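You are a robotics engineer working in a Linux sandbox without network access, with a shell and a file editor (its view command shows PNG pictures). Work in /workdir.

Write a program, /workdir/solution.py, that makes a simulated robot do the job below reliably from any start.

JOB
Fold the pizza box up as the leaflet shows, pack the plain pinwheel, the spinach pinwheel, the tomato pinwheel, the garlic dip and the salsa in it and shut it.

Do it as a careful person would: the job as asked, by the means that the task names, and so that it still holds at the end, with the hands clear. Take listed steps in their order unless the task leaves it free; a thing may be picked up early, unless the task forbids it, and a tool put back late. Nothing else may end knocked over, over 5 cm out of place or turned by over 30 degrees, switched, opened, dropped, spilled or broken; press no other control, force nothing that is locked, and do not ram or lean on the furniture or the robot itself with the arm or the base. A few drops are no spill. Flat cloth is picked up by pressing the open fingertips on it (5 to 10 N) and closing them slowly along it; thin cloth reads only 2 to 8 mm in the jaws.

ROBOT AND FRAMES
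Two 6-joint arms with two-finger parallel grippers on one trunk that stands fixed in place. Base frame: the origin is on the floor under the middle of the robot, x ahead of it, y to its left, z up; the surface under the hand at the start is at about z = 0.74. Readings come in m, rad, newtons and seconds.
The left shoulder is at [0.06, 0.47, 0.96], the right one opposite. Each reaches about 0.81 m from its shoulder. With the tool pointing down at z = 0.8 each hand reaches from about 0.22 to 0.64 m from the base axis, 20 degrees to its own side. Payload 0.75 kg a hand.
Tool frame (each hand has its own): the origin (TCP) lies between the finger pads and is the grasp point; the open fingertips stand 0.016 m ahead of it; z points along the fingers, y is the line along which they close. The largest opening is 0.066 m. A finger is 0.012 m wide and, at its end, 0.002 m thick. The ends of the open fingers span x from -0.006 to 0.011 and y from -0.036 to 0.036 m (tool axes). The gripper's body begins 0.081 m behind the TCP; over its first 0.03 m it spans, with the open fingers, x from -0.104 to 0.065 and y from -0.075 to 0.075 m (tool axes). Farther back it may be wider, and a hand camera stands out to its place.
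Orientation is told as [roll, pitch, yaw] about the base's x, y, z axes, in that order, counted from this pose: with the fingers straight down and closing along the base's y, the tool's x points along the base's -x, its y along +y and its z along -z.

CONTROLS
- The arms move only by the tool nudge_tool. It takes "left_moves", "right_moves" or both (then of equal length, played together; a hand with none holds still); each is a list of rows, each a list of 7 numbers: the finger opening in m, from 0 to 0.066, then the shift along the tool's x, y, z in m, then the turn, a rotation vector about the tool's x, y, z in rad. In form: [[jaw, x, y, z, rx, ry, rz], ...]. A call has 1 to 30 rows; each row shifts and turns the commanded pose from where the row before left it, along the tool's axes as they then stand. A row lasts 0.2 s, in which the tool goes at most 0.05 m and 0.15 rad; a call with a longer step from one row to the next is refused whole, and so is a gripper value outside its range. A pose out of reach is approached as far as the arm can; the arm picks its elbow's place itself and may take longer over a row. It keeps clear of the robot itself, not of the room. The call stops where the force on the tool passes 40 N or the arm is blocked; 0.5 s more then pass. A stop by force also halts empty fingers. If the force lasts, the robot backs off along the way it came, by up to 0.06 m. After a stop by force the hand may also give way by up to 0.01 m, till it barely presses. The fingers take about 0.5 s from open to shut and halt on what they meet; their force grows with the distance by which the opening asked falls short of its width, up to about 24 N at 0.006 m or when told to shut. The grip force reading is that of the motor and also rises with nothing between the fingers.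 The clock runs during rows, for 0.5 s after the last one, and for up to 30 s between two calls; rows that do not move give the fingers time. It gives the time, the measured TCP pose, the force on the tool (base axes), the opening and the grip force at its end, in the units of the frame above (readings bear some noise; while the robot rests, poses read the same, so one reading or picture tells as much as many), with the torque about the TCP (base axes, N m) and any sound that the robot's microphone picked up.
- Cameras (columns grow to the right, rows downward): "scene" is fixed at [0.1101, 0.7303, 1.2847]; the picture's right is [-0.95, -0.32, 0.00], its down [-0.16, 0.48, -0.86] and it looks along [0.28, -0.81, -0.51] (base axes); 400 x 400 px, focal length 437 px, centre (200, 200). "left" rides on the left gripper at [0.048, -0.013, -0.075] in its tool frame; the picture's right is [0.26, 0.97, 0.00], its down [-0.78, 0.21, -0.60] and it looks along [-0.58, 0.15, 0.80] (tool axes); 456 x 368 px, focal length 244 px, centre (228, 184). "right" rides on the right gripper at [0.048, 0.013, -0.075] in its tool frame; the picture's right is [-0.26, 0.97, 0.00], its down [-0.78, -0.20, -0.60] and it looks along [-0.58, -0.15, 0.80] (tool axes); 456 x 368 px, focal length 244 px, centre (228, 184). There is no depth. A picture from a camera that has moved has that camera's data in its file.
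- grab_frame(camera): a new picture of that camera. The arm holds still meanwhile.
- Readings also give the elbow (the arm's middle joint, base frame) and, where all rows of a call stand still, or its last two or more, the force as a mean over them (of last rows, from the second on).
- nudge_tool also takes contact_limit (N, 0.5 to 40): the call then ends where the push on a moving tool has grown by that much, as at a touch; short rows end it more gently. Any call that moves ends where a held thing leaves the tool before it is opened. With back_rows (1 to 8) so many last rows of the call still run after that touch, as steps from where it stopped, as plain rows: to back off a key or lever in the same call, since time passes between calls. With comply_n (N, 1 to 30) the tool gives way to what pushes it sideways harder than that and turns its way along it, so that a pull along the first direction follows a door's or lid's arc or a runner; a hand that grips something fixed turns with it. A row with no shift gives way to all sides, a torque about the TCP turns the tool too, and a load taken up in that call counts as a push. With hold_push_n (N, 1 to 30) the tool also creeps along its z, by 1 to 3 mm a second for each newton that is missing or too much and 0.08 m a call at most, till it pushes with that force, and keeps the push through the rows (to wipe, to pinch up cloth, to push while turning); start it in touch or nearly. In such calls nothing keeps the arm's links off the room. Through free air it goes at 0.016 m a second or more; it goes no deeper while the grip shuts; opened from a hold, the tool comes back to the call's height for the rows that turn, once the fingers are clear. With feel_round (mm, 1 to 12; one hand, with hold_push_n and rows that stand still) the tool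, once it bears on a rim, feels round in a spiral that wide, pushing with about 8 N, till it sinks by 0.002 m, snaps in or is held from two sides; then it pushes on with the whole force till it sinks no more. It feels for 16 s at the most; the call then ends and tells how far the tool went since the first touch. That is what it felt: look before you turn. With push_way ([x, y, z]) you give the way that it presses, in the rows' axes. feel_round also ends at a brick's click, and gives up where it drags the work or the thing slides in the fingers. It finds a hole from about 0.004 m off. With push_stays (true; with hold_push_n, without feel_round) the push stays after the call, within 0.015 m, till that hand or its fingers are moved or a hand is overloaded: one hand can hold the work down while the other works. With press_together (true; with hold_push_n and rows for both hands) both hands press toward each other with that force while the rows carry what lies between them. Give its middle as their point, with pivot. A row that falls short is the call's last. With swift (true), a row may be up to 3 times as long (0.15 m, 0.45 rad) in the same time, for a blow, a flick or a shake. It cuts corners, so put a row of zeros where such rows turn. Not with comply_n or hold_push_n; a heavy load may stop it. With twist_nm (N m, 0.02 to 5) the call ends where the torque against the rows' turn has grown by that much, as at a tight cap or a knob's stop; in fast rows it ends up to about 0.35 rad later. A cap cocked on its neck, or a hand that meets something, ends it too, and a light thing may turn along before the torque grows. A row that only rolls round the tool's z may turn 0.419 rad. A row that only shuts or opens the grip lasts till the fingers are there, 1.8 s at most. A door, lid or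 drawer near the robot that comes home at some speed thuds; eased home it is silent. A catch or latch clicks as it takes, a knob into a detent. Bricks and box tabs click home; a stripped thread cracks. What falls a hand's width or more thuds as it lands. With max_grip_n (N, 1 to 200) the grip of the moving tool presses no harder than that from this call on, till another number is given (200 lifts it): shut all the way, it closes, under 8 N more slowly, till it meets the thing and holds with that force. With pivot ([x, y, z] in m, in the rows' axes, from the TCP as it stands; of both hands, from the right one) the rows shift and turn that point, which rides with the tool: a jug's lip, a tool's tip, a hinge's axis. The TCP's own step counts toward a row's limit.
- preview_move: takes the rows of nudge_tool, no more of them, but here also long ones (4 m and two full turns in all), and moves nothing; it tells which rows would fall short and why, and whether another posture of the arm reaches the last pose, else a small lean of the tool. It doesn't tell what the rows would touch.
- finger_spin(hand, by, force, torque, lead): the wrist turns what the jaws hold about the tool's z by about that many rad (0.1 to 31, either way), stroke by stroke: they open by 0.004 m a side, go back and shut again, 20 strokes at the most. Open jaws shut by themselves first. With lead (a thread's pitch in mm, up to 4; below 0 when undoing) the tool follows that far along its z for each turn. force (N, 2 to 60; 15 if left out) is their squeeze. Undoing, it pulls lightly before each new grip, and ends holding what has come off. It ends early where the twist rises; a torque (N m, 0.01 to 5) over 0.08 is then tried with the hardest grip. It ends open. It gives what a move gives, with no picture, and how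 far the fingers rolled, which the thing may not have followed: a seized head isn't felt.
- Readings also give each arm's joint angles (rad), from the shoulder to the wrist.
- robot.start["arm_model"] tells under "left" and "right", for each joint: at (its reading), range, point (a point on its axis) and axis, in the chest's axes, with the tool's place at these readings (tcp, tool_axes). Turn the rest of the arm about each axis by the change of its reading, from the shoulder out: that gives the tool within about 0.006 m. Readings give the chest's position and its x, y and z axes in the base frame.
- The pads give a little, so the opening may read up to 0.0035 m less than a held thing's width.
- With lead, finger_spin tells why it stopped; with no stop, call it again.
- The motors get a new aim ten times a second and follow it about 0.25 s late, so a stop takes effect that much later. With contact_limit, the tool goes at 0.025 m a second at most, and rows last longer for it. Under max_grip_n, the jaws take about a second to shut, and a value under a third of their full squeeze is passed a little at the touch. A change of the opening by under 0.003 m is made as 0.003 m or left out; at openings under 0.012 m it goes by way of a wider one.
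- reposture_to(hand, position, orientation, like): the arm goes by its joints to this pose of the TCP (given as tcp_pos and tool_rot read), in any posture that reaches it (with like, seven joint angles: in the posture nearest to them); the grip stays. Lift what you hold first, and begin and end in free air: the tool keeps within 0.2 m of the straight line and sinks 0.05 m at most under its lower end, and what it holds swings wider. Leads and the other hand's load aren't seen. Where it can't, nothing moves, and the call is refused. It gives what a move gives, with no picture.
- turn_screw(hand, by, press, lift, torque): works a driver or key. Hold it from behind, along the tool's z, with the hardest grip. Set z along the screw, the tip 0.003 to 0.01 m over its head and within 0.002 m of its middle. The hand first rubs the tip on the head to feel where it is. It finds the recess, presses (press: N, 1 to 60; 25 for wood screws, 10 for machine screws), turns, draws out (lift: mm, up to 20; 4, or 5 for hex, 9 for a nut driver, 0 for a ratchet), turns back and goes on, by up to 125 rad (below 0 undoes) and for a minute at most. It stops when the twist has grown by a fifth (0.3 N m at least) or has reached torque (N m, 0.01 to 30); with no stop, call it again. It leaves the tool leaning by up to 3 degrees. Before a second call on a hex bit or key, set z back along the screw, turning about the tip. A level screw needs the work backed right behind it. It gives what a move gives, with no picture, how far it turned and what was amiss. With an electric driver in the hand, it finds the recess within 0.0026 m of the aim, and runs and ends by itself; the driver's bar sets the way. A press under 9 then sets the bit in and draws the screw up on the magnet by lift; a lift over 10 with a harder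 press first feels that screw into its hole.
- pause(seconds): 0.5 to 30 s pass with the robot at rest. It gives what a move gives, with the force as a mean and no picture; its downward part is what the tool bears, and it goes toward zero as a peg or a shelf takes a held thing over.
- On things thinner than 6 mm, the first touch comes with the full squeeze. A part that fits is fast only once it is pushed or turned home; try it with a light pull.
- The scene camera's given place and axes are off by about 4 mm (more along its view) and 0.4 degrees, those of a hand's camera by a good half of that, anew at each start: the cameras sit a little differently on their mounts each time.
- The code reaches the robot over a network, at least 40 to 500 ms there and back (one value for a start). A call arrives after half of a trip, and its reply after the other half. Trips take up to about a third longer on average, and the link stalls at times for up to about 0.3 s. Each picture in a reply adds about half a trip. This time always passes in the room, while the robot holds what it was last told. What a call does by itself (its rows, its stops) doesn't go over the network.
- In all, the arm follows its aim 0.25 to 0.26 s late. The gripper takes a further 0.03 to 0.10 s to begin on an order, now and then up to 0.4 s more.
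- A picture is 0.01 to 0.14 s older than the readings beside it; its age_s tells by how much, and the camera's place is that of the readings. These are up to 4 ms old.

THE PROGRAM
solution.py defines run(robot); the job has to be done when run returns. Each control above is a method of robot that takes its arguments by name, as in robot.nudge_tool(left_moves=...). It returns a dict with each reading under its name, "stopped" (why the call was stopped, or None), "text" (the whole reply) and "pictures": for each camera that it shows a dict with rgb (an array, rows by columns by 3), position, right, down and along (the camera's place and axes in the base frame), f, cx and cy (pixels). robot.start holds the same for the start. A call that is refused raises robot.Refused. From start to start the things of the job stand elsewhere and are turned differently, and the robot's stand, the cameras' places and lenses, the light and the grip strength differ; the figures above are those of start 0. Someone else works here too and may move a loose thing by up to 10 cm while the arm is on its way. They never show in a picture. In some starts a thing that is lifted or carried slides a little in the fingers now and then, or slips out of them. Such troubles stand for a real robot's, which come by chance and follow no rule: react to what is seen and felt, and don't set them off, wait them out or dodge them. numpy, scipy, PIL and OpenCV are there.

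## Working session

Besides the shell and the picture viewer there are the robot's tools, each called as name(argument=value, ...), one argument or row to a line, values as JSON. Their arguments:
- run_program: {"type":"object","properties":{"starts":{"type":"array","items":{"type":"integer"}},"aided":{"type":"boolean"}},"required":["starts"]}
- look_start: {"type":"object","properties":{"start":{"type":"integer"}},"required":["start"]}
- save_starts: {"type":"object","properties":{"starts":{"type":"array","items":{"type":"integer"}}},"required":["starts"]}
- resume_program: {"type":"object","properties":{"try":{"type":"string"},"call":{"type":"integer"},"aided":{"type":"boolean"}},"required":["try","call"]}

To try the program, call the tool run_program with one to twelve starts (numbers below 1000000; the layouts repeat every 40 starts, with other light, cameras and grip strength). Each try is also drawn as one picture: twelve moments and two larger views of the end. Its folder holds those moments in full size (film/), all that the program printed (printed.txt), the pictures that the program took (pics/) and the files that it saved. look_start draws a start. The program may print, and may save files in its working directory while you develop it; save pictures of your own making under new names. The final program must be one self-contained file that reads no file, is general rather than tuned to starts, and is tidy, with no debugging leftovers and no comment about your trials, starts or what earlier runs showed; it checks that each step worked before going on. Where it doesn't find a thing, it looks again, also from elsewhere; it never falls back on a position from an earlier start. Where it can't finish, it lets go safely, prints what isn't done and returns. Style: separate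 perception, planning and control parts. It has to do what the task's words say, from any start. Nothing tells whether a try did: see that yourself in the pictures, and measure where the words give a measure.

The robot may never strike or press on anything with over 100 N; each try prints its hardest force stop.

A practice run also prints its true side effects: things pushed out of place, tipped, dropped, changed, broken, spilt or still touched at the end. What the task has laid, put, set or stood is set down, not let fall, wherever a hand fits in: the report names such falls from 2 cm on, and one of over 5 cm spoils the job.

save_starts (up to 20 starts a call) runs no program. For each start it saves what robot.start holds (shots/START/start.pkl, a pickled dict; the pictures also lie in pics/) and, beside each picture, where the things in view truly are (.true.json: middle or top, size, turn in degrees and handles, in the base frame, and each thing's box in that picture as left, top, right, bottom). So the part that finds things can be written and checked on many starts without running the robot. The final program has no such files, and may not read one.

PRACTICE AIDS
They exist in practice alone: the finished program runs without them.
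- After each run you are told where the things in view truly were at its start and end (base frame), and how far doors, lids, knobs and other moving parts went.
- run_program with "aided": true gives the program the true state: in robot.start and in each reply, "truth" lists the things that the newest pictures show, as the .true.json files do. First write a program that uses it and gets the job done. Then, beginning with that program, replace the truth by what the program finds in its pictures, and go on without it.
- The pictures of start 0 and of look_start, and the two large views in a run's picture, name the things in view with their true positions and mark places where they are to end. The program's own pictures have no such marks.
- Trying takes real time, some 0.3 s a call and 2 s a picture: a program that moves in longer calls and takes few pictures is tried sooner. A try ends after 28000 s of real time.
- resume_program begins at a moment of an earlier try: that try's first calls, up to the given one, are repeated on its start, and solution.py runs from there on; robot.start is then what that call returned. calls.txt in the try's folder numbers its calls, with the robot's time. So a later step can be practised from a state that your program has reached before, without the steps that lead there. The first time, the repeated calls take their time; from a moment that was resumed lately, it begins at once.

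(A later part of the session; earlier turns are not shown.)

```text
truly, at the start (base frame, m): pizza box middle [0.397, -0.186, 0.741], turned -175.0 degrees; plain pinwheel middle [0.617, 0.234, 0.754], turned -77.0 degrees; pizza box inside top [0.397, -0.187, 0.743], turned -175.0 degrees; spinach pinwheel middle [0.534, 0.215, 0.754], turned -7.0 degrees; tomato pinwheel middle [0.451, 0.195, 0.754], turned 63.0 degrees; garlic dip middle [0.597, 0.145, 0.754], turned 103.0 degrees; salsa middle [0.509, 0.124, 0.754], turned 103.0 degrees; pizza box front wall middle [0.386, -0.06, 0.741], turned to -0.0 degrees (shut 90.0, open 0.0); pizza box wall top middle [0.384, -0.032, 0.741], turned to -0.0 degrees (shut 90.0, open 0.0); pizza box right front ear middle [0.265, -0.069, 0.741], turned to -0.0 degrees (shut 90.0, open 0.0); pizza box inner wall middle [0.381, -0.005, 0.741], turned to 0.0 degrees (shut 90.0, open 0.0); pizza box right side middle [0.276, -0.196, 0.741], turned to 0.0 degrees (shut 90.0, open 0.0); pizza box left front ear middle [0.506, -0.048, 0.741], turned to -0.0 degrees (shut 90.0, open 0.0); black serving tray middle [0.544, 0.175, 0.746], turned 103.0 degrees; pizza box left side middle [0.517, -0.175, 0.741], turned to 0.0 degrees (shut 90.0, open 0.0); small orange t-shirt middle [0.472, 0.418, 0.772], its own corners (two of the hem, then the upper outer ends) [[0.551, 0.423, 0.741], [0.479, 0.415, 0.741], [0.423, 0.517, 0.741], [0.527, 0.341, 0.741]], the middle of its top edge [0.388, 0.441, 0.745], 20% lying open
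truly, at the end (base frame, m): pizza box middle [0.378, -0.096, 0.741], turned -179.0 degrees; plain pinwheel middle [0.336, -0.138, 0.753], turned -121.0 degrees; pizza box inside top [0.378, -0.097, 0.743], turned -179.0 degrees; spinach pinwheel middle [0.371, -0.092, 0.753], turned -39.0 degrees; tomato pinwheel middle [0.415, -0.13, 0.753], turned 113.0 degrees; garlic dip middle [0.412, -0.052, 0.753], turned 78.0 degrees; salsa middle [0.336, -0.049, 0.753], turned 79.0 degrees; small orange t-shirt middle [0.472, 0.418, 0.772], its own corners (two of the hem, then the upper outer ends) [[0.551, 0.423, 0.741], [0.479, 0.415, 0.741], [0.423, 0.517, 0.741], [0.527, 0.341, 0.741]], the middle of its top edge [0.388, 0.441, 0.745], 20% lying open
truly, parts that move: pizza box front wall turns from 90 (shut) to 0 (open) degrees: -0 at the start, -0 to 92.5 on the way, 89.4 at the end; pizza box wall top turns from 90 (shut) to 0 (open) degrees: -0 at the start, -0 to 97.3 on the way, 90.1 at the end; pizza box right front ear turns from 90 (shut) to 0 (open) degrees: -0 at the start, -15.4 to 146.7 on the way, 89.6 at the end; pizza box inner wall turns from 90 (shut) to 0 (open) degrees: 0 at the start, 0 to 110 on the way, 89.1 at the end; pizza box right side turns from 90 (shut) to 0 (open) degrees: 0 at the start, -0.1 to 143.3 on the way, 89.6 at the end; pizza box left front ear turns from 90 (shut) to 0 (open) degrees: -0 at the start, -19.8 to 143.9 on the way, 89.6 at the end; pizza box left side turns from 90 (shut) to 0 (open) degrees: 0 at the start, -0.1 to 144.7 on the way, 89.6 at the end; pizza box back wall turns from 90 (shut) to 0 (open) degrees: -0 at the start, -3 to 90.5 on the way, 89.2 at the end
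Done: find the blank and the tray
Done: fold the sides up
Done: turn the front ears in
Done: roll the front wall over
Done: turn the back ears in
Done: fold the lid's wings and flap up
Done: fold the back wall up
Done: pack the pinwheels and the dips
Done: shut the lid

start 1016: the program ran to its end; ended at 1640 s after 639 calls; force stops 0; side effects: none; picture: runs/092_start1016/film.png
truly, at the start (base frame, m): pizza box middle [0.351, -0.083, 0.741], turned -179.0 degrees; plain pinwheel middle [0.496, 0.286, 0.754], turned -86.0 degrees; pizza box inside top [0.352, -0.085, 0.743], turned -179.0 degrees; spinach pinwheel middle [0.411, 0.281, 0.754], turned -17.0 degrees; tomato pinwheel middle [0.327, 0.276, 0.754], turned 54.0 degrees; garlic dip middle [0.461, 0.202, 0.754], turned 94.0 degrees; salsa middle [0.372, 0.196, 0.754], turned 93.0 degrees; black serving tray middle [0.414, 0.24, 0.746], turned 94.0 degrees; small orange t-shirt middle [0.372, 0.518, 0.772], its own corners (two of the hem, then the upper outer ends) [[0.451, 0.523, 0.741], [0.379, 0.515, 0.741], [0.323, 0.617, 0.741], [0.427, 0.441, 0.741]], the middle of its top edge [0.288, 0.541, 0.745], 20% lying open; pizza box right side middle [0.23, -0.086, 0.741], turned to 0.0 degrees (shut 90.0, open 0.0); pizza box inner wall middle [0.347, 0.099, 0.741], turned to 0.0 degrees (shut 90.0, open 0.0); pizza box front wall middle [0.348, 0.043, 0.741], turned to -0.0 degrees (shut 90.0, open 0.0); pizza box wall top middle [0.348, 0.071, 0.741], turned to -0.0 degrees (shut 90.0, open 0.0); pizza box right back ear middle [0.234, -0.211, 0.741], turned to 0.0 degrees (shut 90.0, open 0.0); pizza box back wall middle [0.355, -0.209, 0.741], turned to -0.0 degrees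 (shut 90.0, open 0.0); pizza box left front ear middle [0.469, 0.048, 0.741], turned to -0.0 degrees (shut 90.0, open 0.0)
truly, at the end (base frame, m): pizza box middle [0.373, -0.09, 0.741], turned -179.0 degrees; plain pinwheel middle [0.412, -0.117, 0.753], turned 162.0 degrees; pizza box inside top [0.373, -0.091, 0.743], turned -179.0 degrees; spinach pinwheel middle [0.333, -0.127, 0.753], turned -153.0 degrees; tomato pinwheel middle [0.367, -0.086, 0.753], turned 80.0 degrees; garlic dip middle [0.41, -0.043, 0.753], turned 71.0 degrees; salsa middle [0.329, -0.042, 0.753], turned 72.0 degrees; small orange t-shirt middle [0.372, 0.518, 0.772], its own corners (two of the hem, then the upper outer ends) [[0.451, 0.523, 0.741], [0.379, 0.515, 0.741], [0.323, 0.617, 0.741], [0.427, 0.441, 0.741]], the middle of its top edge [0.288, 0.541, 0.745], 20% lying open
truly, parts that move: pizza box right side turns from 90 (shut) to 0 (open) degrees: 0 at the start, -0.1 to 141.1 on the way, 89.6 at the end; pizza box inner wall turns from 90 (shut) to 0 (open) degrees: 0 at the start, 0 to 108.9 on the way, 89.5 at the end; pizza box front wall turns from 90 (shut) to 0 (open) degrees: -0 at the start, -0 to 93.1 on the way, 89.4 at the end; pizza box wall top turns from 90 (shut) to 0 (open) degrees: -0 at the start, -0 to 97.4 on the way, 89.6 at the end; pizza box right back ear turns from 90 (shut) to 0 (open) degrees: 0 at the start, -12.9 to 145.4 on the way, 89.5 at the end; pizza box back wall turns from 90 (shut) to 0 (open) degrees: -0 at the start, -2.9 to 90.5 on the way, 87.6 at the end; pizza box left front ear turns from 90 (shut) to 0 (open) degrees: -0 at the start, -18 to 142.2 on the way, 89.6 at the end; pizza box left side turns from 90 (shut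) to 0 (open) degrees: 0 at the start, -0.3 to 144.1 on the way, 89.6 at the end
Done: find the blank and the tray
Done: fold the sides up
Done: turn the front ears in
Done: roll the front wall over
Done: turn the back ears in
Done: fold the lid's wings and flap up
Done: fold the back wall up
Done: pack the pinwheels and the dips
Done: shut the lid

start 1017: the program ran to its end; ended at 1751 s after 748 calls; force stops 2, the hardest at 40 N; side effects: none; picture: runs/092_start1017/film.png
truly, at the start (base frame, m): pizza box middle [0.364, -0.06, 0.741], turned 157.0 degrees; plain pinwheel middle [0.493, 0.353, 0.754], turned -87.0 degrees; pizza box inside top [0.364, -0.062, 0.743], turned 157.0 degrees; spinach pinwheel middle [0.409, 0.349, 0.754], turned -17.0 degrees; tomato pinwheel middle [0.324, 0.344, 0.754], turned 53.0 degrees; garlic dip middle [0.458, 0.269, 0.754], turned 93.0 degrees; salsa middle [0.368, 0.265, 0.754], turned 93.0 degrees; small orange t-shirt middle [0.372, 0.518, 0.772], its own corners (two of the hem, then the upper outer ends) [[0.451, 0.523, 0.741], [0.379, 0.515, 0.741], [0.323, 0.617, 0.741], [0.427, 0.441, 0.741]], the middle of its top edge [0.288, 0.541, 0.745], 20% lying open; black serving tray middle [0.411, 0.308, 0.746], turned 93.0 degrees; pizza box right side middle [0.253, -0.012, 0.741], turned to 0.0 degrees (shut 90.0, open 0.0); pizza box right front ear middle [0.304, 0.105, 0.741], turned to -0.0 degrees (shut 90.0, open 0.0); pizza box right back ear middle [0.203, -0.128, 0.741], turned to 0.0 degrees (shut 90.0, open 0.0); pizza box front wall middle [0.414, 0.056, 0.741], turned to -0.0 degrees (shut 90.0, open 0.0); pizza box back wall middle [0.314, -0.176, 0.741], turned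 to -0.0 degrees (shut 90.0, open 0.0); pizza box wall top middle [0.425, 0.081, 0.741], turned to -0.0 degrees (shut 90.0, open 0.0); pizza box inner wall middle [0.436, 0.107, 0.741], turned to 0.0 degrees (shut 90.0, open 0.0)
truly, at the end (base frame, m): pizza box middle [0.379, -0.099, 0.741], turned -180.0 degrees; plain pinwheel middle [0.415, -0.129, 0.753], turned 154.0 degrees; pizza box inside top [0.379, -0.1, 0.743], turned -180.0 degrees; spinach pinwheel middle [0.339, -0.138, 0.753], turned -164.0 degrees; tomato pinwheel middle [0.377, -0.095, 0.753], turned -83.0 degrees; garlic dip middle [0.418, -0.053, 0.753], turned -37.0 degrees; salsa middle [0.339, -0.052, 0.753], turned 89.0 degrees; black serving tray middle [0.411, 0.308, 0.746], turned 93.0 degrees
truly, parts that move: pizza box right side turns from 90 (shut) to 0 (open) degrees: 0 at the start, -0.1 to 143.6 on the way, 89.6 at the end; pizza box right front ear turns from 90 (shut) to 0 (open) degrees: -0 at the start, -16.6 to 146.9 on the way, 89.6 at the end; pizza box right back ear turns from 90 (shut) to 0 (open) degrees: 0 at the start, -19 to 143.9 on the way, 89.4 at the end; pizza box front wall turns from 90 (shut) to 0 (open) degrees: -0 at the start, -0 to 92.6 on the way, 89.4 at the end; pizza box back wall turns from 90 (shut) to 0 (open) degrees: -0 at the start, -2.9 to 90.5 on the way, 87.9 at the end; pizza box wall top turns from 90 (shut) to 0 (open) degrees: -0 at the start, -0 to 93.8 on the way, 92.1 at the end; pizza box inner wall turns from 90 (shut) to 0 (open) degrees: 0 at the start, 0 to 109.6 on the way, 87.1 at the end; pizza box left side turns from 90 (shut) to 0 (open) degrees: 0 at the start, -0.1 to 144.5 on the way, 89.6 at the end
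Done: find the blank and the tray
Done: fold the sides up
Done: turn the front ears in
roll the front wall over: the left hand was stopped; trying again
roll the front wall over: the left hand was stopped; trying again
roll the front wall over: the box is not where it was; trying again
Done: roll the front wall over
Done: turn the back ears in
Done: fold the lid's wings and flap up
Done: fold the back wall up
Done: pack the pinwheels and the dips
Done: shut the lid

start 1018: the program ran to its end; ended at 1516 s after 616 calls; force stops 0; side effects: none; picture: runs/092_start1018/film.png
truly, at the start (base frame, m): pizza box middle [0.433, -0.258, 0.741], turned 179.0 degrees; plain pinwheel middle [0.314, 0.059, 0.754], turned 82.0 degrees; pizza box inside top [0.433, -0.259, 0.743], turned 179.0 degrees; spinach pinwheel middle [0.399, 0.048, 0.754], turned 152.0 degrees; tomato pinwheel middle [0.483, 0.037, 0.754], turned -138.0 degrees; garlic dip middle [0.365, 0.135, 0.754], turned -98.0 degrees; salsa middle [0.454, 0.123, 0.754], turned -98.0 degrees; black serving tray middle [0.404, 0.089, 0.746], turned -98.0 degrees; pizza box right front ear middle [0.315, -0.128, 0.741], turned to -0.0 degrees (shut 90.0, open 0.0); pizza box right side middle [0.312, -0.255, 0.741], turned to 0.0 degrees (shut 90.0, open 0.0); pizza box wall top middle [0.436, -0.104, 0.741], turned to -0.0 degrees (shut 90.0, open 0.0); pizza box front wall middle [0.436, -0.131, 0.741], turned to -0.0 degrees (shut 90.0, open 0.0); pizza box inner wall middle [0.437, -0.076, 0.741], turned to 0.0 degrees (shut 90.0, open 0.0); small orange t-shirt middle [0.422, 0.368, 0.772], its own corners (two of the hem, then the upper outer ends) [[0.501, 0.373, 0.741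], [0.429, 0.365, 0.741], [0.373, 0.467, 0.741], [0.477, 0.291, 0.741]], the middle of its top edge [0.338, 0.391, 0.745], 20% lying open; pizza box right back ear middle [0.31, -0.381, 0.741], turned to 0.0 degrees (shut 90.0, open 0.0); pizza box left front ear middle [0.557, -0.133, 0.741], turned to -0.0 degrees (shut 90.0, open 0.0)
truly, at the end (base frame, m): pizza box middle [0.381, -0.122, 0.741], turned -179.0 degrees; plain pinwheel middle [0.339, -0.165, 0.753], turned 123.0 degrees; pizza box inside top [0.381, -0.124, 0.743], turned -179.0 degrees; spinach pinwheel middle [0.378, -0.118, 0.753], turned 141.0 degrees; tomato pinwheel middle [0.418, -0.076, 0.753], turned -150.0 degrees; garlic dip middle [0.341, -0.079, 0.753], turned -89.0 degrees; salsa middle [0.42, -0.154, 0.753], turned -92.0 degrees; small orange t-shirt middle [0.422, 0.368, 0.772], its own corners (two of the hem, then the upper outer ends) [[0.501, 0.373, 0.741], [0.429, 0.365, 0.741], [0.373, 0.467, 0.741], [0.477, 0.291, 0.741]], the middle of its top edge [0.338, 0.391, 0.745], 20% lying open; pizza box right back ear middle [0.314, -0.222, 0.766], turned to 89.5 degrees (shut 90.0, open 0.0); pizza box back wall middle [0.383, -0.224, 0.766], turned to 88.8 degrees (shut 90.0, open 0.0)
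truly, parts that move: pizza box right front ear turns from 90 (shut) to 0 (open) degrees: -0 at the start, -15.7 to 146.9 on the way, 89.6 at the end; pizza box right side turns from 90 (shut) to 0 (open) degrees: 0 at the start, -0.5 to 143.3 on the way, 89.6 at the end; pizza box wall top turns from 90 (shut) to 0 (open) degrees: -0 at the start, -0 to 93.8 on the way, 90.5 at the end; pizza box front wall turns from 90 (shut) to 0 (open) degrees: -0 at the start, -0 to 92.1 on the way, 89.4 at the end; pizza box inner wall turns from 90 (shut) to 0 (open) degrees: 0 at the start, 0 to 105.1 on the way, 88.7 at the end; pizza box right back ear turns from 90 (shut) to 0 (open) degrees: 0 at the start, -18.1 to 146.3 on the way, 89.5 at the end; pizza box left front ear turns from 90 (shut) to 0 (open) degrees: -0 at the start, -18.9 to 146.2 on the way, 89.6 at the end; pizza box right lid wing turns from 90 (shut) to 0 (open) degrees: 0 at the start, 0 to 144.8 on the way, 87.9 at the end
Done: find the blank and the tray
Done: fold the sides up
Done: turn the front ears in
Done: roll the front wall over
Done: turn the back ears in
Done: fold the lid's wings and flap up
Done: fold the back wall up
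Done: pack the pinwheels and the dips
Done: shut the lid

start 1019: the program ran to its end; ended at 1741 s after 631 calls; force stops 0; side effects: none; picture: runs/092_start1019/film.png
truly, at the start (base frame, m): pizza box middle [0.352, -0.148, 0.741], turned 169.0 degrees; plain pinwheel middle [0.298, 0.127, 0.754], turned 83.0 degrees; pizza box inside top [0.352, -0.149, 0.743], turned 169.0 degrees; spinach pinwheel middle [0.383, 0.116, 0.754], turned 153.0 degrees; tomato pinwheel middle [0.467, 0.105, 0.754], turned -137.0 degrees; garlic dip middle [0.349, 0.203, 0.754], turned -97.0 degrees; salsa middle [0.438, 0.192, 0.754], turned -97.0 degrees; black serving tray middle [0.388, 0.157, 0.746], turned -97.0 degrees; pizza box right side middle [0.233, -0.124, 0.741], turned to 0.0 degrees (shut 90.0, open 0.0); pizza box right front ear middle [0.259, 0.001, 0.741], turned to -0.0 degrees (shut 90.0, open 0.0); pizza box front wall middle [0.377, -0.024, 0.741], turned to -0.0 degrees (shut 90.0, open 0.0); small orange t-shirt middle [0.422, 0.418, 0.772], its own corners (two of the hem, then the upper outer ends) [[0.501, 0.423, 0.741], [0.429, 0.415, 0.741], [0.372, 0.517, 0.741], [0.477, 0.342, 0.741]], the middle of its top edge [0.338, 0.441, 0.745], 20% lying open; pizza box wall top middle [0.382, 0.003, 0.741], turned to -0.0 degrees (shut 90.0, open 0.0); pizza box inner wall middle [0.388, 0.03, 0.741], turned to 0.0 degrees (shut 90.0, open 0.0); pizza box right back ear middle [0.209, -0.247, 0.741], turned to 0.0 degrees (shut 90.0, open 0.0); pizza box back wall middle [0.327, -0.272, 0.741], turned to -0.0 degrees (shut 90.0, open 0.0)
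truly, at the end (base frame, m): pizza box middle [0.393, -0.073, 0.741], turned -168.0 degrees; plain pinwheel middle [0.297, 0.131, 0.754], turned 82.0 degrees; pizza box inside top [0.393, -0.074, 0.743], turned -168.0 degrees; spinach pinwheel middle [0.381, 0.119, 0.754], turned 152.0 degrees; pizza box lid flap middle [0.439, -0.291, 0.941], turned to 82.2 degrees (shut 90.0, open 0.0); pizza box right lid wing middle [0.337, -0.267, 0.856], turned to 81.7 degrees (shut 90.0, open 0.0); pizza box lid middle [0.433, -0.262, 0.844], turned to 40.2 degrees (shut 90.0, open 0.0); pizza box left lid wing middle [0.522, -0.228, 0.856], turned to 81.6 degrees (shut 90.0, open 0.0)
truly, parts that move: pizza box right side turns from 90 (shut) to 0 (open) degrees: 0 at the start, -0.1 to 142.7 on the way, 89 at the end; pizza box right front ear turns from 90 (shut) to 0 (open) degrees: -0 at the start, -14 to 144.5 on the way, 89.6 at the end; pizza box front wall turns from 90 (shut) to 0 (open) degrees: -0 at the start, -0 to 92.2 on the way, 89.4 at the end; pizza box wall top turns from 90 (shut) to 0 (open) degrees: -0 at the start, -0 to 94.2 on the way, 88 at the end; pizza box inner wall turns from 90 (shut) to 0 (open) degrees: 0 at the start, 0 to 109.7 on the way, 91.2 at the end; pizza box right back ear turns from 90 (shut) to 0 (open) degrees: 0 at the start, -16.6 to 133.1 on the way, 82.4 at the end; pizza box back wall turns from 90 (shut) to 0 (open) degrees: -0 at the start, -3 to 50.3 on the way, 26.6 at the end; pizza box left side turns from 90 (shut) to 0 (open) degrees: 0 at the start, -0.2 to 144.9 on the way, 89.1 at the end
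Done: find the blank and the tray
Done: fold the sides up
Done: turn the front ears in
Done: roll the front wall over
Done: turn the back ears in
Done: fold the lid's wings and flap up
fold the back wall up: the right hand was stopped; trying again
fold the back wall up: the right hand finds no free way; trying again
Stopped: could not fold the back wall up. Not done: fold the back wall up; pack the pinwheels and the dips; shut the lid.

start 1020: the program ran to its end; ended at 1479 s after 608 calls; force stops 0; side effects: none; picture: runs/092_start1020/film.png
truly, at the start (base frame, m): pizza box middle [0.363, -0.015, 0.741], turned 179.0 degrees; plain pinwheel middle [0.45, 0.248, 0.754], turned 78.0 degrees; pizza box inside top [0.362, -0.017, 0.743], turned 179.0 degrees; spinach pinwheel middle [0.534, 0.231, 0.754], turned 148.0 degrees; tomato pinwheel middle [0.617, 0.214, 0.754], turned -142.0 degrees; garlic dip middle [0.506, 0.32, 0.754], turned -102.0 degrees; salsa middle [0.594, 0.302, 0.754], turned -102.0 degrees; small orange t-shirt middle [0.472, 0.518, 0.772], its own corners (two of the hem, then the upper outer ends) [[0.551, 0.523, 0.741], [0.479, 0.515, 0.741], [0.422, 0.617, 0.741], [0.527, 0.442, 0.741]], the middle of its top edge [0.388, 0.541, 0.745], 20% lying open; black serving tray middle [0.542, 0.271, 0.746], turned -102.0 degrees; pizza box right side middle [0.241, -0.013, 0.741], turned to -0.0 degrees (shut 90.0, open 0.0); pizza box right back ear middle [0.239, -0.139, 0.741], turned to 0.0 degrees (shut 90.0, open 0.0); pizza box back wall middle [0.36, -0.141, 0.741], turned to -0.0 degrees (shut 90.0, open 0.0); pizza box inner wall middle [0.365, 0.167, 0.741], turned to 0.0 degrees (shut 90.0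, open 0.0); pizza box right front ear middle [0.244, 0.114, 0.741], turned to -0.0 degrees (shut 90.0, open 0.0); pizza box front wall middle [0.365, 0.111, 0.741], turned to -0.0 degrees (shut 90.0, open 0.0); pizza box wall top middle [0.365, 0.139, 0.741], turned to -0.0 degrees (shut 90.0, open 0.0)
truly, at the end (base frame, m): pizza box middle [0.381, -0.093, 0.741], turned -177.0 degrees; plain pinwheel middle [0.422, -0.125, 0.753], turned 69.0 degrees; pizza box inside top [0.381, -0.094, 0.743], turned -177.0 degrees; spinach pinwheel middle [0.34, -0.133, 0.753], turned 135.0 degrees; tomato pinwheel middle [0.374, -0.086, 0.753], turned -154.0 degrees; garlic dip middle [0.413, -0.048, 0.753], turned -115.0 degrees; salsa middle [0.334, -0.045, 0.753], turned -121.0 degrees; small orange t-shirt middle [0.472, 0.518, 0.772], its own corners (two of the hem, then the upper outer ends) [[0.551, 0.523, 0.741], [0.479, 0.515, 0.741], [0.422, 0.617, 0.741], [0.527, 0.442, 0.741]], the middle of its top edge [0.388, 0.541, 0.745], 20% lying open; pizza box right back ear middle [0.317, -0.194, 0.766], turned to 89.5 degrees (shut 90.0, open 0.0)
truly, parts that move: pizza box right side turns from 90 (shut) to 0 (open) degrees: -0 at the start, -0.1 to 143.7 on the way, 89.7 at the end; pizza box right back ear turns from 90 (shut) to 0 (open) degrees: 0 at the start, -18.9 to 143.1 on the way, 89.5 at the end; pizza box back wall turns from 90 (shut) to 0 (open) degrees: -0 at the start, -2.9 to 90.5 on the way, 88.4 at the end; pizza box inner wall turns from 90 (shut) to 0 (open) degrees: 0 at the start, 0 to 105.1 on the way, 85 at the end; pizza box right front ear turns from 90 (shut) to 0 (open) degrees: -0 at the start, -17.1 to 143.8 on the way, 89.6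 at the end; pizza box front wall turns from 90 (shut) to 0 (open) degrees: -0 at the start, -0 to 92.8 on the way, 89.4 at the end; pizza box wall top turns from 90 (shut) to 0 (open) degrees: -0 at the start, -0 to 94.2 on the way, 94.1 at the end; pizza box left side turns from 90 (shut) to 0 (open) degrees: 0 at the start, -0.1 to 144.7 on the way, 89.7 at the end
Done: find the blank and the tray
Done: fold the sides up
Done: turn the front ears in
Done: roll the front wall over
Done: turn the back ears in
Done: fold the lid's wings and flap up
Done: fold the back wall up
Done: pack the pinwheels and the dips
Done: shut the lid

start 1021: the program ran to its end; ended at 1910 s after 698 calls; force stops 0; side effects: none; picture: runs/092_start1021/film.png
truly, at the start (base frame, m): pizza box middle [0.436, -0.096, 0.741], turned 178.0 degrees; plain pinwheel middle [0.453, 0.198, 0.754], turned 87.0 degrees; pizza box inside top [0.435, -0.098, 0.743], turned 178.0 degrees; spinach pinwheel middle [0.538, 0.194, 0.754], turned 157.0 degrees; tomato pinwheel middle [0.623, 0.189, 0.754], turned -133.0 degrees; garlic dip middle [0.497, 0.278, 0.754], turned -93.0 degrees; salsa middle [0.587, 0.273, 0.754], turned -93.0 degrees; pizza box right side middle [0.314, -0.091, 0.741], turned to 0.0 degrees (shut 90.0, open 0.0); pizza box right front ear middle [0.32, 0.036, 0.741], turned to -0.0 degrees (shut 90.0, open 0.0); pizza box front wall middle [0.441, 0.03, 0.741], turned to -0.0 degrees (shut 90.0, open 0.0); pizza box wall top middle [0.442, 0.058, 0.741], turned to -0.0 degrees (shut 90.0, open 0.0); pizza box right back ear middle [0.309, -0.216, 0.741], turned to 0.0 degrees (shut 90.0, open 0.0); small orange t-shirt middle [0.522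, 0.468, 0.772], its own corners (two of the hem, then the upper outer ends) [[0.601, 0.473, 0.741], [0.529, 0.465, 0.741], [0.472, 0.567, 0.741], [0.577, 0.392, 0.741]], the middle of its top edge [0.438, 0.491, 0.745], 20% lying open; pizza box inner wall middle [0.443, 0.085, 0.741], turned to 0.0 degrees (shut 90.0, open 0.0); black serving tray middle [0.54, 0.235, 0.746], turned -93.0 degrees; pizza box back wall middle [0.43, -0.222, 0.741], turned to -0.0 degrees (shut 90.0, open 0.0)
truly, at the end (base frame, m): pizza box middle [0.372, -0.106, 0.741], turned 180.0 degrees; plain pinwheel middle [0.41, -0.148, 0.753], turned -12.0 degrees; pizza box inside top [0.372, -0.107, 0.743], turned 180.0 degrees; spinach pinwheel middle [0.33, -0.144, 0.753], turned 120.0 degrees; tomato pinwheel middle [0.365, -0.106, 0.753], turned -170.0 degrees; garlic dip middle [0.408, -0.064, 0.753], turned 133.0 degrees; salsa middle [0.33, -0.057, 0.753], turned 124.0 degrees; pizza box right back ear middle [0.302, -0.204, 0.766], turned to 89.5 degrees (shut 90.0, open 0.0)
truly, parts that move: pizza box right side turns from 90 (shut) to 0 (open) degrees: 0 at the start, -0.1 to 142.9 on the way, 89.7 at the end; pizza box right front ear turns from 90 (shut) to 0 (open) degrees: -0 at the start, -14.4 to 145.3 on the way, 89.6 at the end; pizza box front wall turns from 90 (shut) to 0 (open) degrees: -0 at the start, -0 to 93.6 on the way, 89.4 at the end; pizza box wall top turns from 90 (shut) to 0 (open) degrees: -0 at the start, -0 to 97.2 on the way, 94 at the end; pizza box right back ear turns from 90 (shut) to 0 (open) degrees: 0 at the start, -17.3 to 136.6 on the way, 89.5 at the end; pizza box inner wall turns from 90 (shut) to 0 (open) degrees: 0 at the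 start, 0 to 99.9 on the way, 85.2 at the end; pizza box back wall turns from 90 (shut) to 0 (open) degrees: -0 at the start, -2.9 to 90.5 on the way, 88.5 at the end; pizza box left side turns from 90 (shut) to 0 (open) degrees: 0 at the start, -0.2 to 144.1 on the way, 89.7 at the end
Done: find the blank and the tray
fold the far side up: the fingers missed the card; trying again
fold the far side up: the fingers missed the card; trying again
fold the far side up: the fingers missed the card; trying again
fold the far side up: the fingers missed the card; trying again
fold the far side up: the fingers missed the card; trying again
fold the far side up: the fingers missed the card; trying again
Done: fold the sides up
Done: turn the front ears in
Done: roll the front wall over
Done: turn the back ears in
Done: fold the lid's wings and flap up
Done: fold the back wall up
Done: pack the pinwheels and the dips
Done: shut the lid

start 1022: the program ran to its end; ended at 1689 s after 666 calls; force stops 0; side effects: none; picture: runs/092_start1022/film.png
truly, at the start (base frame, m): pizza box middle [0.439, -0.201, 0.741], turned 158.0 degrees; plain pinwheel middle [0.348, 0.103, 0.754], turned 80.0 degrees; pizza box inside top [0.438, -0.202, 0.743], turned 158.0 degrees; spinach pinwheel middle [0.432, 0.088, 0.754], turned 150.0 degrees; tomato pinwheel middle [0.515, 0.073, 0.754], turned -140.0 degrees; garlic dip middle [0.402, 0.176, 0.754], turned -100.0 degrees; salsa middle [0.49, 0.16, 0.754], turned -100.0 degrees; pizza box right side middle [0.327, -0.155, 0.741], turned to 0.0 degrees (shut 90.0, open 0.0); black serving tray middle [0.439, 0.128, 0.746], turned -100.0 degrees; pizza box right front ear middle [0.376, -0.037, 0.741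], turned to -0.0 degrees (shut 90.0, open 0.0); pizza box front wall middle [0.487, -0.084, 0.741], turned to -0.0 degrees (shut 90.0, open 0.0); pizza box right back ear middle [0.279, -0.271, 0.741], turned to 0.0 degrees (shut 90.0, open 0.0); pizza box back wall middle [0.391, -0.318, 0.741], turned to -0.0 degrees (shut 90.0, open 0.0); pizza box wall top middle [0.498, -0.058, 0.741], turned to -0.0 degrees (shut 90.0, open 0.0); small orange t-shirt middle [0.472, 0.368, 0.772], its own corners (two of the hem, then the upper outer ends) [[0.551, 0.373, 0.741], [0.479, 0.365, 0.741], [0.423, 0.467, 0.741], [0.527, 0.291, 0.741]], the middle of its top edge [0.388, 0.391, 0.745], 20% lying open; pizza box inner wall middle [0.508, -0.033, 0.741], turned to 0.0 degrees (shut 90.0, open 0.0)
truly, at the end (base frame, m): pizza box middle [0.379, -0.104, 0.741], turned -179.0 degrees; plain pinwheel middle [0.417, -0.137, 0.753], turned 147.0 degrees; pizza box inside top [0.379, -0.106, 0.743], turned -179.0 degrees; spinach pinwheel middle [0.337, -0.143, 0.753], turned 128.0 degrees; tomato pinwheel middle [0.372, -0.099, 0.753], turned -162.0 degrees; garlic dip middle [0.416, -0.058, 0.753], turned -117.0 degrees; salsa middle [0.337, -0.055, 0.753], turned -128.0 degrees; small orange t-shirt middle [0.472, 0.368, 0.772], its own corners (two of the hem, then the upper outer ends) [[0.551, 0.373, 0.741], [0.479, 0.365, 0.741], [0.423, 0.467, 0.741], [0.527, 0.291, 0.741]], the middle of its top edge [0.388, 0.391, 0.745], 20% lying open; pizza box right back ear middle [0.311, -0.204, 0.766], turned to 89.5 degrees (shut 90.0, open 0.0); pizza box back wall middle [0.38, -0.207, 0.766], turned to 87.6 degrees (shut 90.0, open 0.0)
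truly, parts that move: pizza box right side turns from 90 (shut) to 0 (open) degrees: 0 at the start, -0.3 to 143.1 on the way, 89.6 at the end; pizza box right front ear turns from 90 (shut) to 0 (open) degrees: -0 at the start, -14.8 to 146.4 on the way, 89.6 at the end; pizza box front wall turns from 90 (shut) to 0 (open) degrees: -0 at the start, -0 to 92.2 on the way, 89.4 at the end; pizza box right back ear turns from 90 (shut) to 0 (open) degrees: 0 at the start, -17.9 to 142.1 on the way, 89.5 at the end; pizza box back wall turns from 90 (shut) to 0 (open) degrees: -0 at the start, -2.9 to 90.5 on the way, 87.6 at the end; pizza box wall top turns from 90 (shut) to 0 (open) degrees: -0 at the start, -0 to 93.6 on the way, 92.2 at the end; pizza box inner wall turns from 90 (shut) to 0 (open) degrees: 0 at the start, 0 to 104.1 on the way, 87 at the end; pizza box left side turns from 90 (shut) to 0 (open) degrees: 0 at the start, -0.1 to 144.9 on the way, 89.6 at the end
Done: find the blank and the tray
Done: fold the sides up
Done: turn the front ears in
Done: roll the front wall over
Done: turn the back ears in
Done: fold the lid's wings and flap up
Done: fold the back wall up
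Done: pack the pinwheels and the dips
Done: shut the lid

start 1023: the program ran to its end; ended at 1735 s after 634 calls; force stops 0; side effects: none; picture: runs/092_start1023/film.png
truly, at the start (base frame, m): pizza box middle [0.397, -0.121, 0.741], turned 150.0 degrees; plain pinwheel middle [0.563, 0.263, 0.754], turned -94.0 degrees; pizza box inside top [0.396, -0.123, 0.743], turned 150.0 degrees; spinach pinwheel middle [0.478, 0.269, 0.754], turned -24.0 degrees; tomato pinwheel middle [0.393, 0.275, 0.754], turned 46.0 degrees; garlic dip middle [0.517, 0.184, 0.754], turned 86.0 degrees; salsa middle [0.427, 0.191, 0.754], turned 86.0 degrees; pizza box right side middle [0.292, -0.061, 0.741], turned to 0.0 degrees (shut 90.0, open 0.0); pizza box right front ear middle [0.355, 0.05, 0.741], turned to -0.0 degrees (shut 90.0, open 0.0); pizza box front wall middle [0.46, -0.011, 0.741], turned to -0.0 degrees (shut 90.0, open 0.0); pizza box wall top middle [0.474, 0.013, 0.741], turned to -0.0 degrees (shut 90.0, open 0.0); black serving tray middle [0.475, 0.228, 0.746], turned 86.0 degrees; small orange t-shirt middle [0.422, 0.468, 0.772], its own corners (two of the hem, then the upper outer ends) [[0.501, 0.473, 0.741], [0.429, 0.465, 0.741], [0.372, 0.567, 0.741], [0.477, 0.392, 0.741]], the middle of its top edge [0.338, 0.491, 0.745], 20% lying open; pizza box inner wall middle [0.487, 0.037, 0.741], turned to 0.0 degrees (shut 90.0, open 0.0); pizza box right back ear middle [0.23, -0.17, 0.741], turned to 0.0 degrees (shut 90.0, open 0.0); pizza box back wall middle [0.335, -0.231, 0.741], turned to -0.0 degrees (shut 90.0, open 0.0)
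truly, at the end (base frame, m): pizza box middle [0.39, -0.105, 0.741], turned -174.0 degrees; plain pinwheel middle [0.436, -0.132, 0.753], turned 156.0 degrees; pizza box inside top [0.39, -0.106, 0.743], turned -174.0 degrees; spinach pinwheel middle [0.351, -0.146, 0.753], turned -113.0 degrees; tomato pinwheel middle [0.384, -0.101, 0.753], turned -83.0 degrees; garlic dip middle [0.42, -0.058, 0.753], turned 61.0 degrees; salsa middle [0.344, -0.061, 0.753], turned 60.0 degrees; small orange t-shirt middle [0.422, 0.468, 0.772], its own corners (two of the hem, then the upper outer ends) [[0.501, 0.473, 0.741], [0.429, 0.465, 0.741], [0.372, 0.567, 0.741], [0.477, 0.392, 0.741]], the middle of its top edge [0.338, 0.491, 0.745], 20% lying open; pizza box right back ear middle [0.33, -0.209, 0.766], turned to 89.4 degrees (shut 90.0, open 0.0); pizza box back wall middle [0.4, -0.207, 0.766], turned to 87.5 degrees (shut 90.0, open 0.0)
truly, parts that move: pizza box right side turns from 90 (shut) to 0 (open) degrees: 0 at the start, -0.7 to 142.7 on the way, 89.6 at the end; pizza box right front ear turns from 90 (shut) to 0 (open) degrees: -0 at the start, -14.1 to 146.7 on the way, 89.6 at the end; pizza box front wall turns from 90 (shut) to 0 (open) degrees: -0 at the start, -0 to 93.1 on the way, 89.4 at the end; pizza box wall top turns from 90 (shut) to 0 (open) degrees: -0 at the start, -0 to 97.1 on the way, 90.3 at the end; pizza box inner wall turns from 90 (shut) to 0 (open) degrees: 0 at the start, 0 to 110 on the way, 88.9 at the end; pizza box right back ear turns from 90 (shut) to 0 (open) degrees: 0 at the start, -16.8 to 138.2 on the way, 89.4 at the end; pizza box back wall turns from 90 (shut) to 0 (open) degrees: -0 at the start, -2.9 to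 90.5 on the way, 87.5 at the end; pizza box left side turns from 90 (shut) to 0 (open) degrees: 0 at the start, -0.1 to 143.4 on the way, 89.6 at the end
Done: find the blank and the tray
fold the far side up: the fingers missed the card; trying again
Done: fold the sides up
Done: turn the front ears in
Done: roll the front wall over
Done: turn the back ears in
Done: fold the lid's wings and flap up
Done: fold the back wall up
Done: pack the pinwheels and the dips
Done: shut the lid
```

```bash
cd /workdir; ls runs | tail -15; ls runs/092_start1012 | head -20; cat runs/092_start1012/printed.txt | tail -30; wc -l src/*.py
```

```text
091_start277
091_start32
091_start57
092_start1012
092_start1013
092_start1014
092_start1015
092_start1016
092_start1017
092_start1018
092_start1019
092_start1020
092_start1021
092_start1022
092_start1023
calls.txt
film
film.png
pics
printed.txt
solution.py
Done: find the blank and the tray
Done: fold the sides up
Done: turn the front ears in
Done: roll the front wall over
Done: turn the back ears in
Done: fold the lid's wings and flap up
Stopped: could not fold the back wall up. Not done: fold the back wall up; pack the pinwheels and the dips; shut the lid.
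   246 src/a_model.py
   652 src/b_see.py
   317 src/c_plan.py
   289 src/c_plan2.py
   157 src/c_plan3.py
   193 src/d_arm.py
   200 src/e_work.py
   528 src/f_job.py
  2582 total
```

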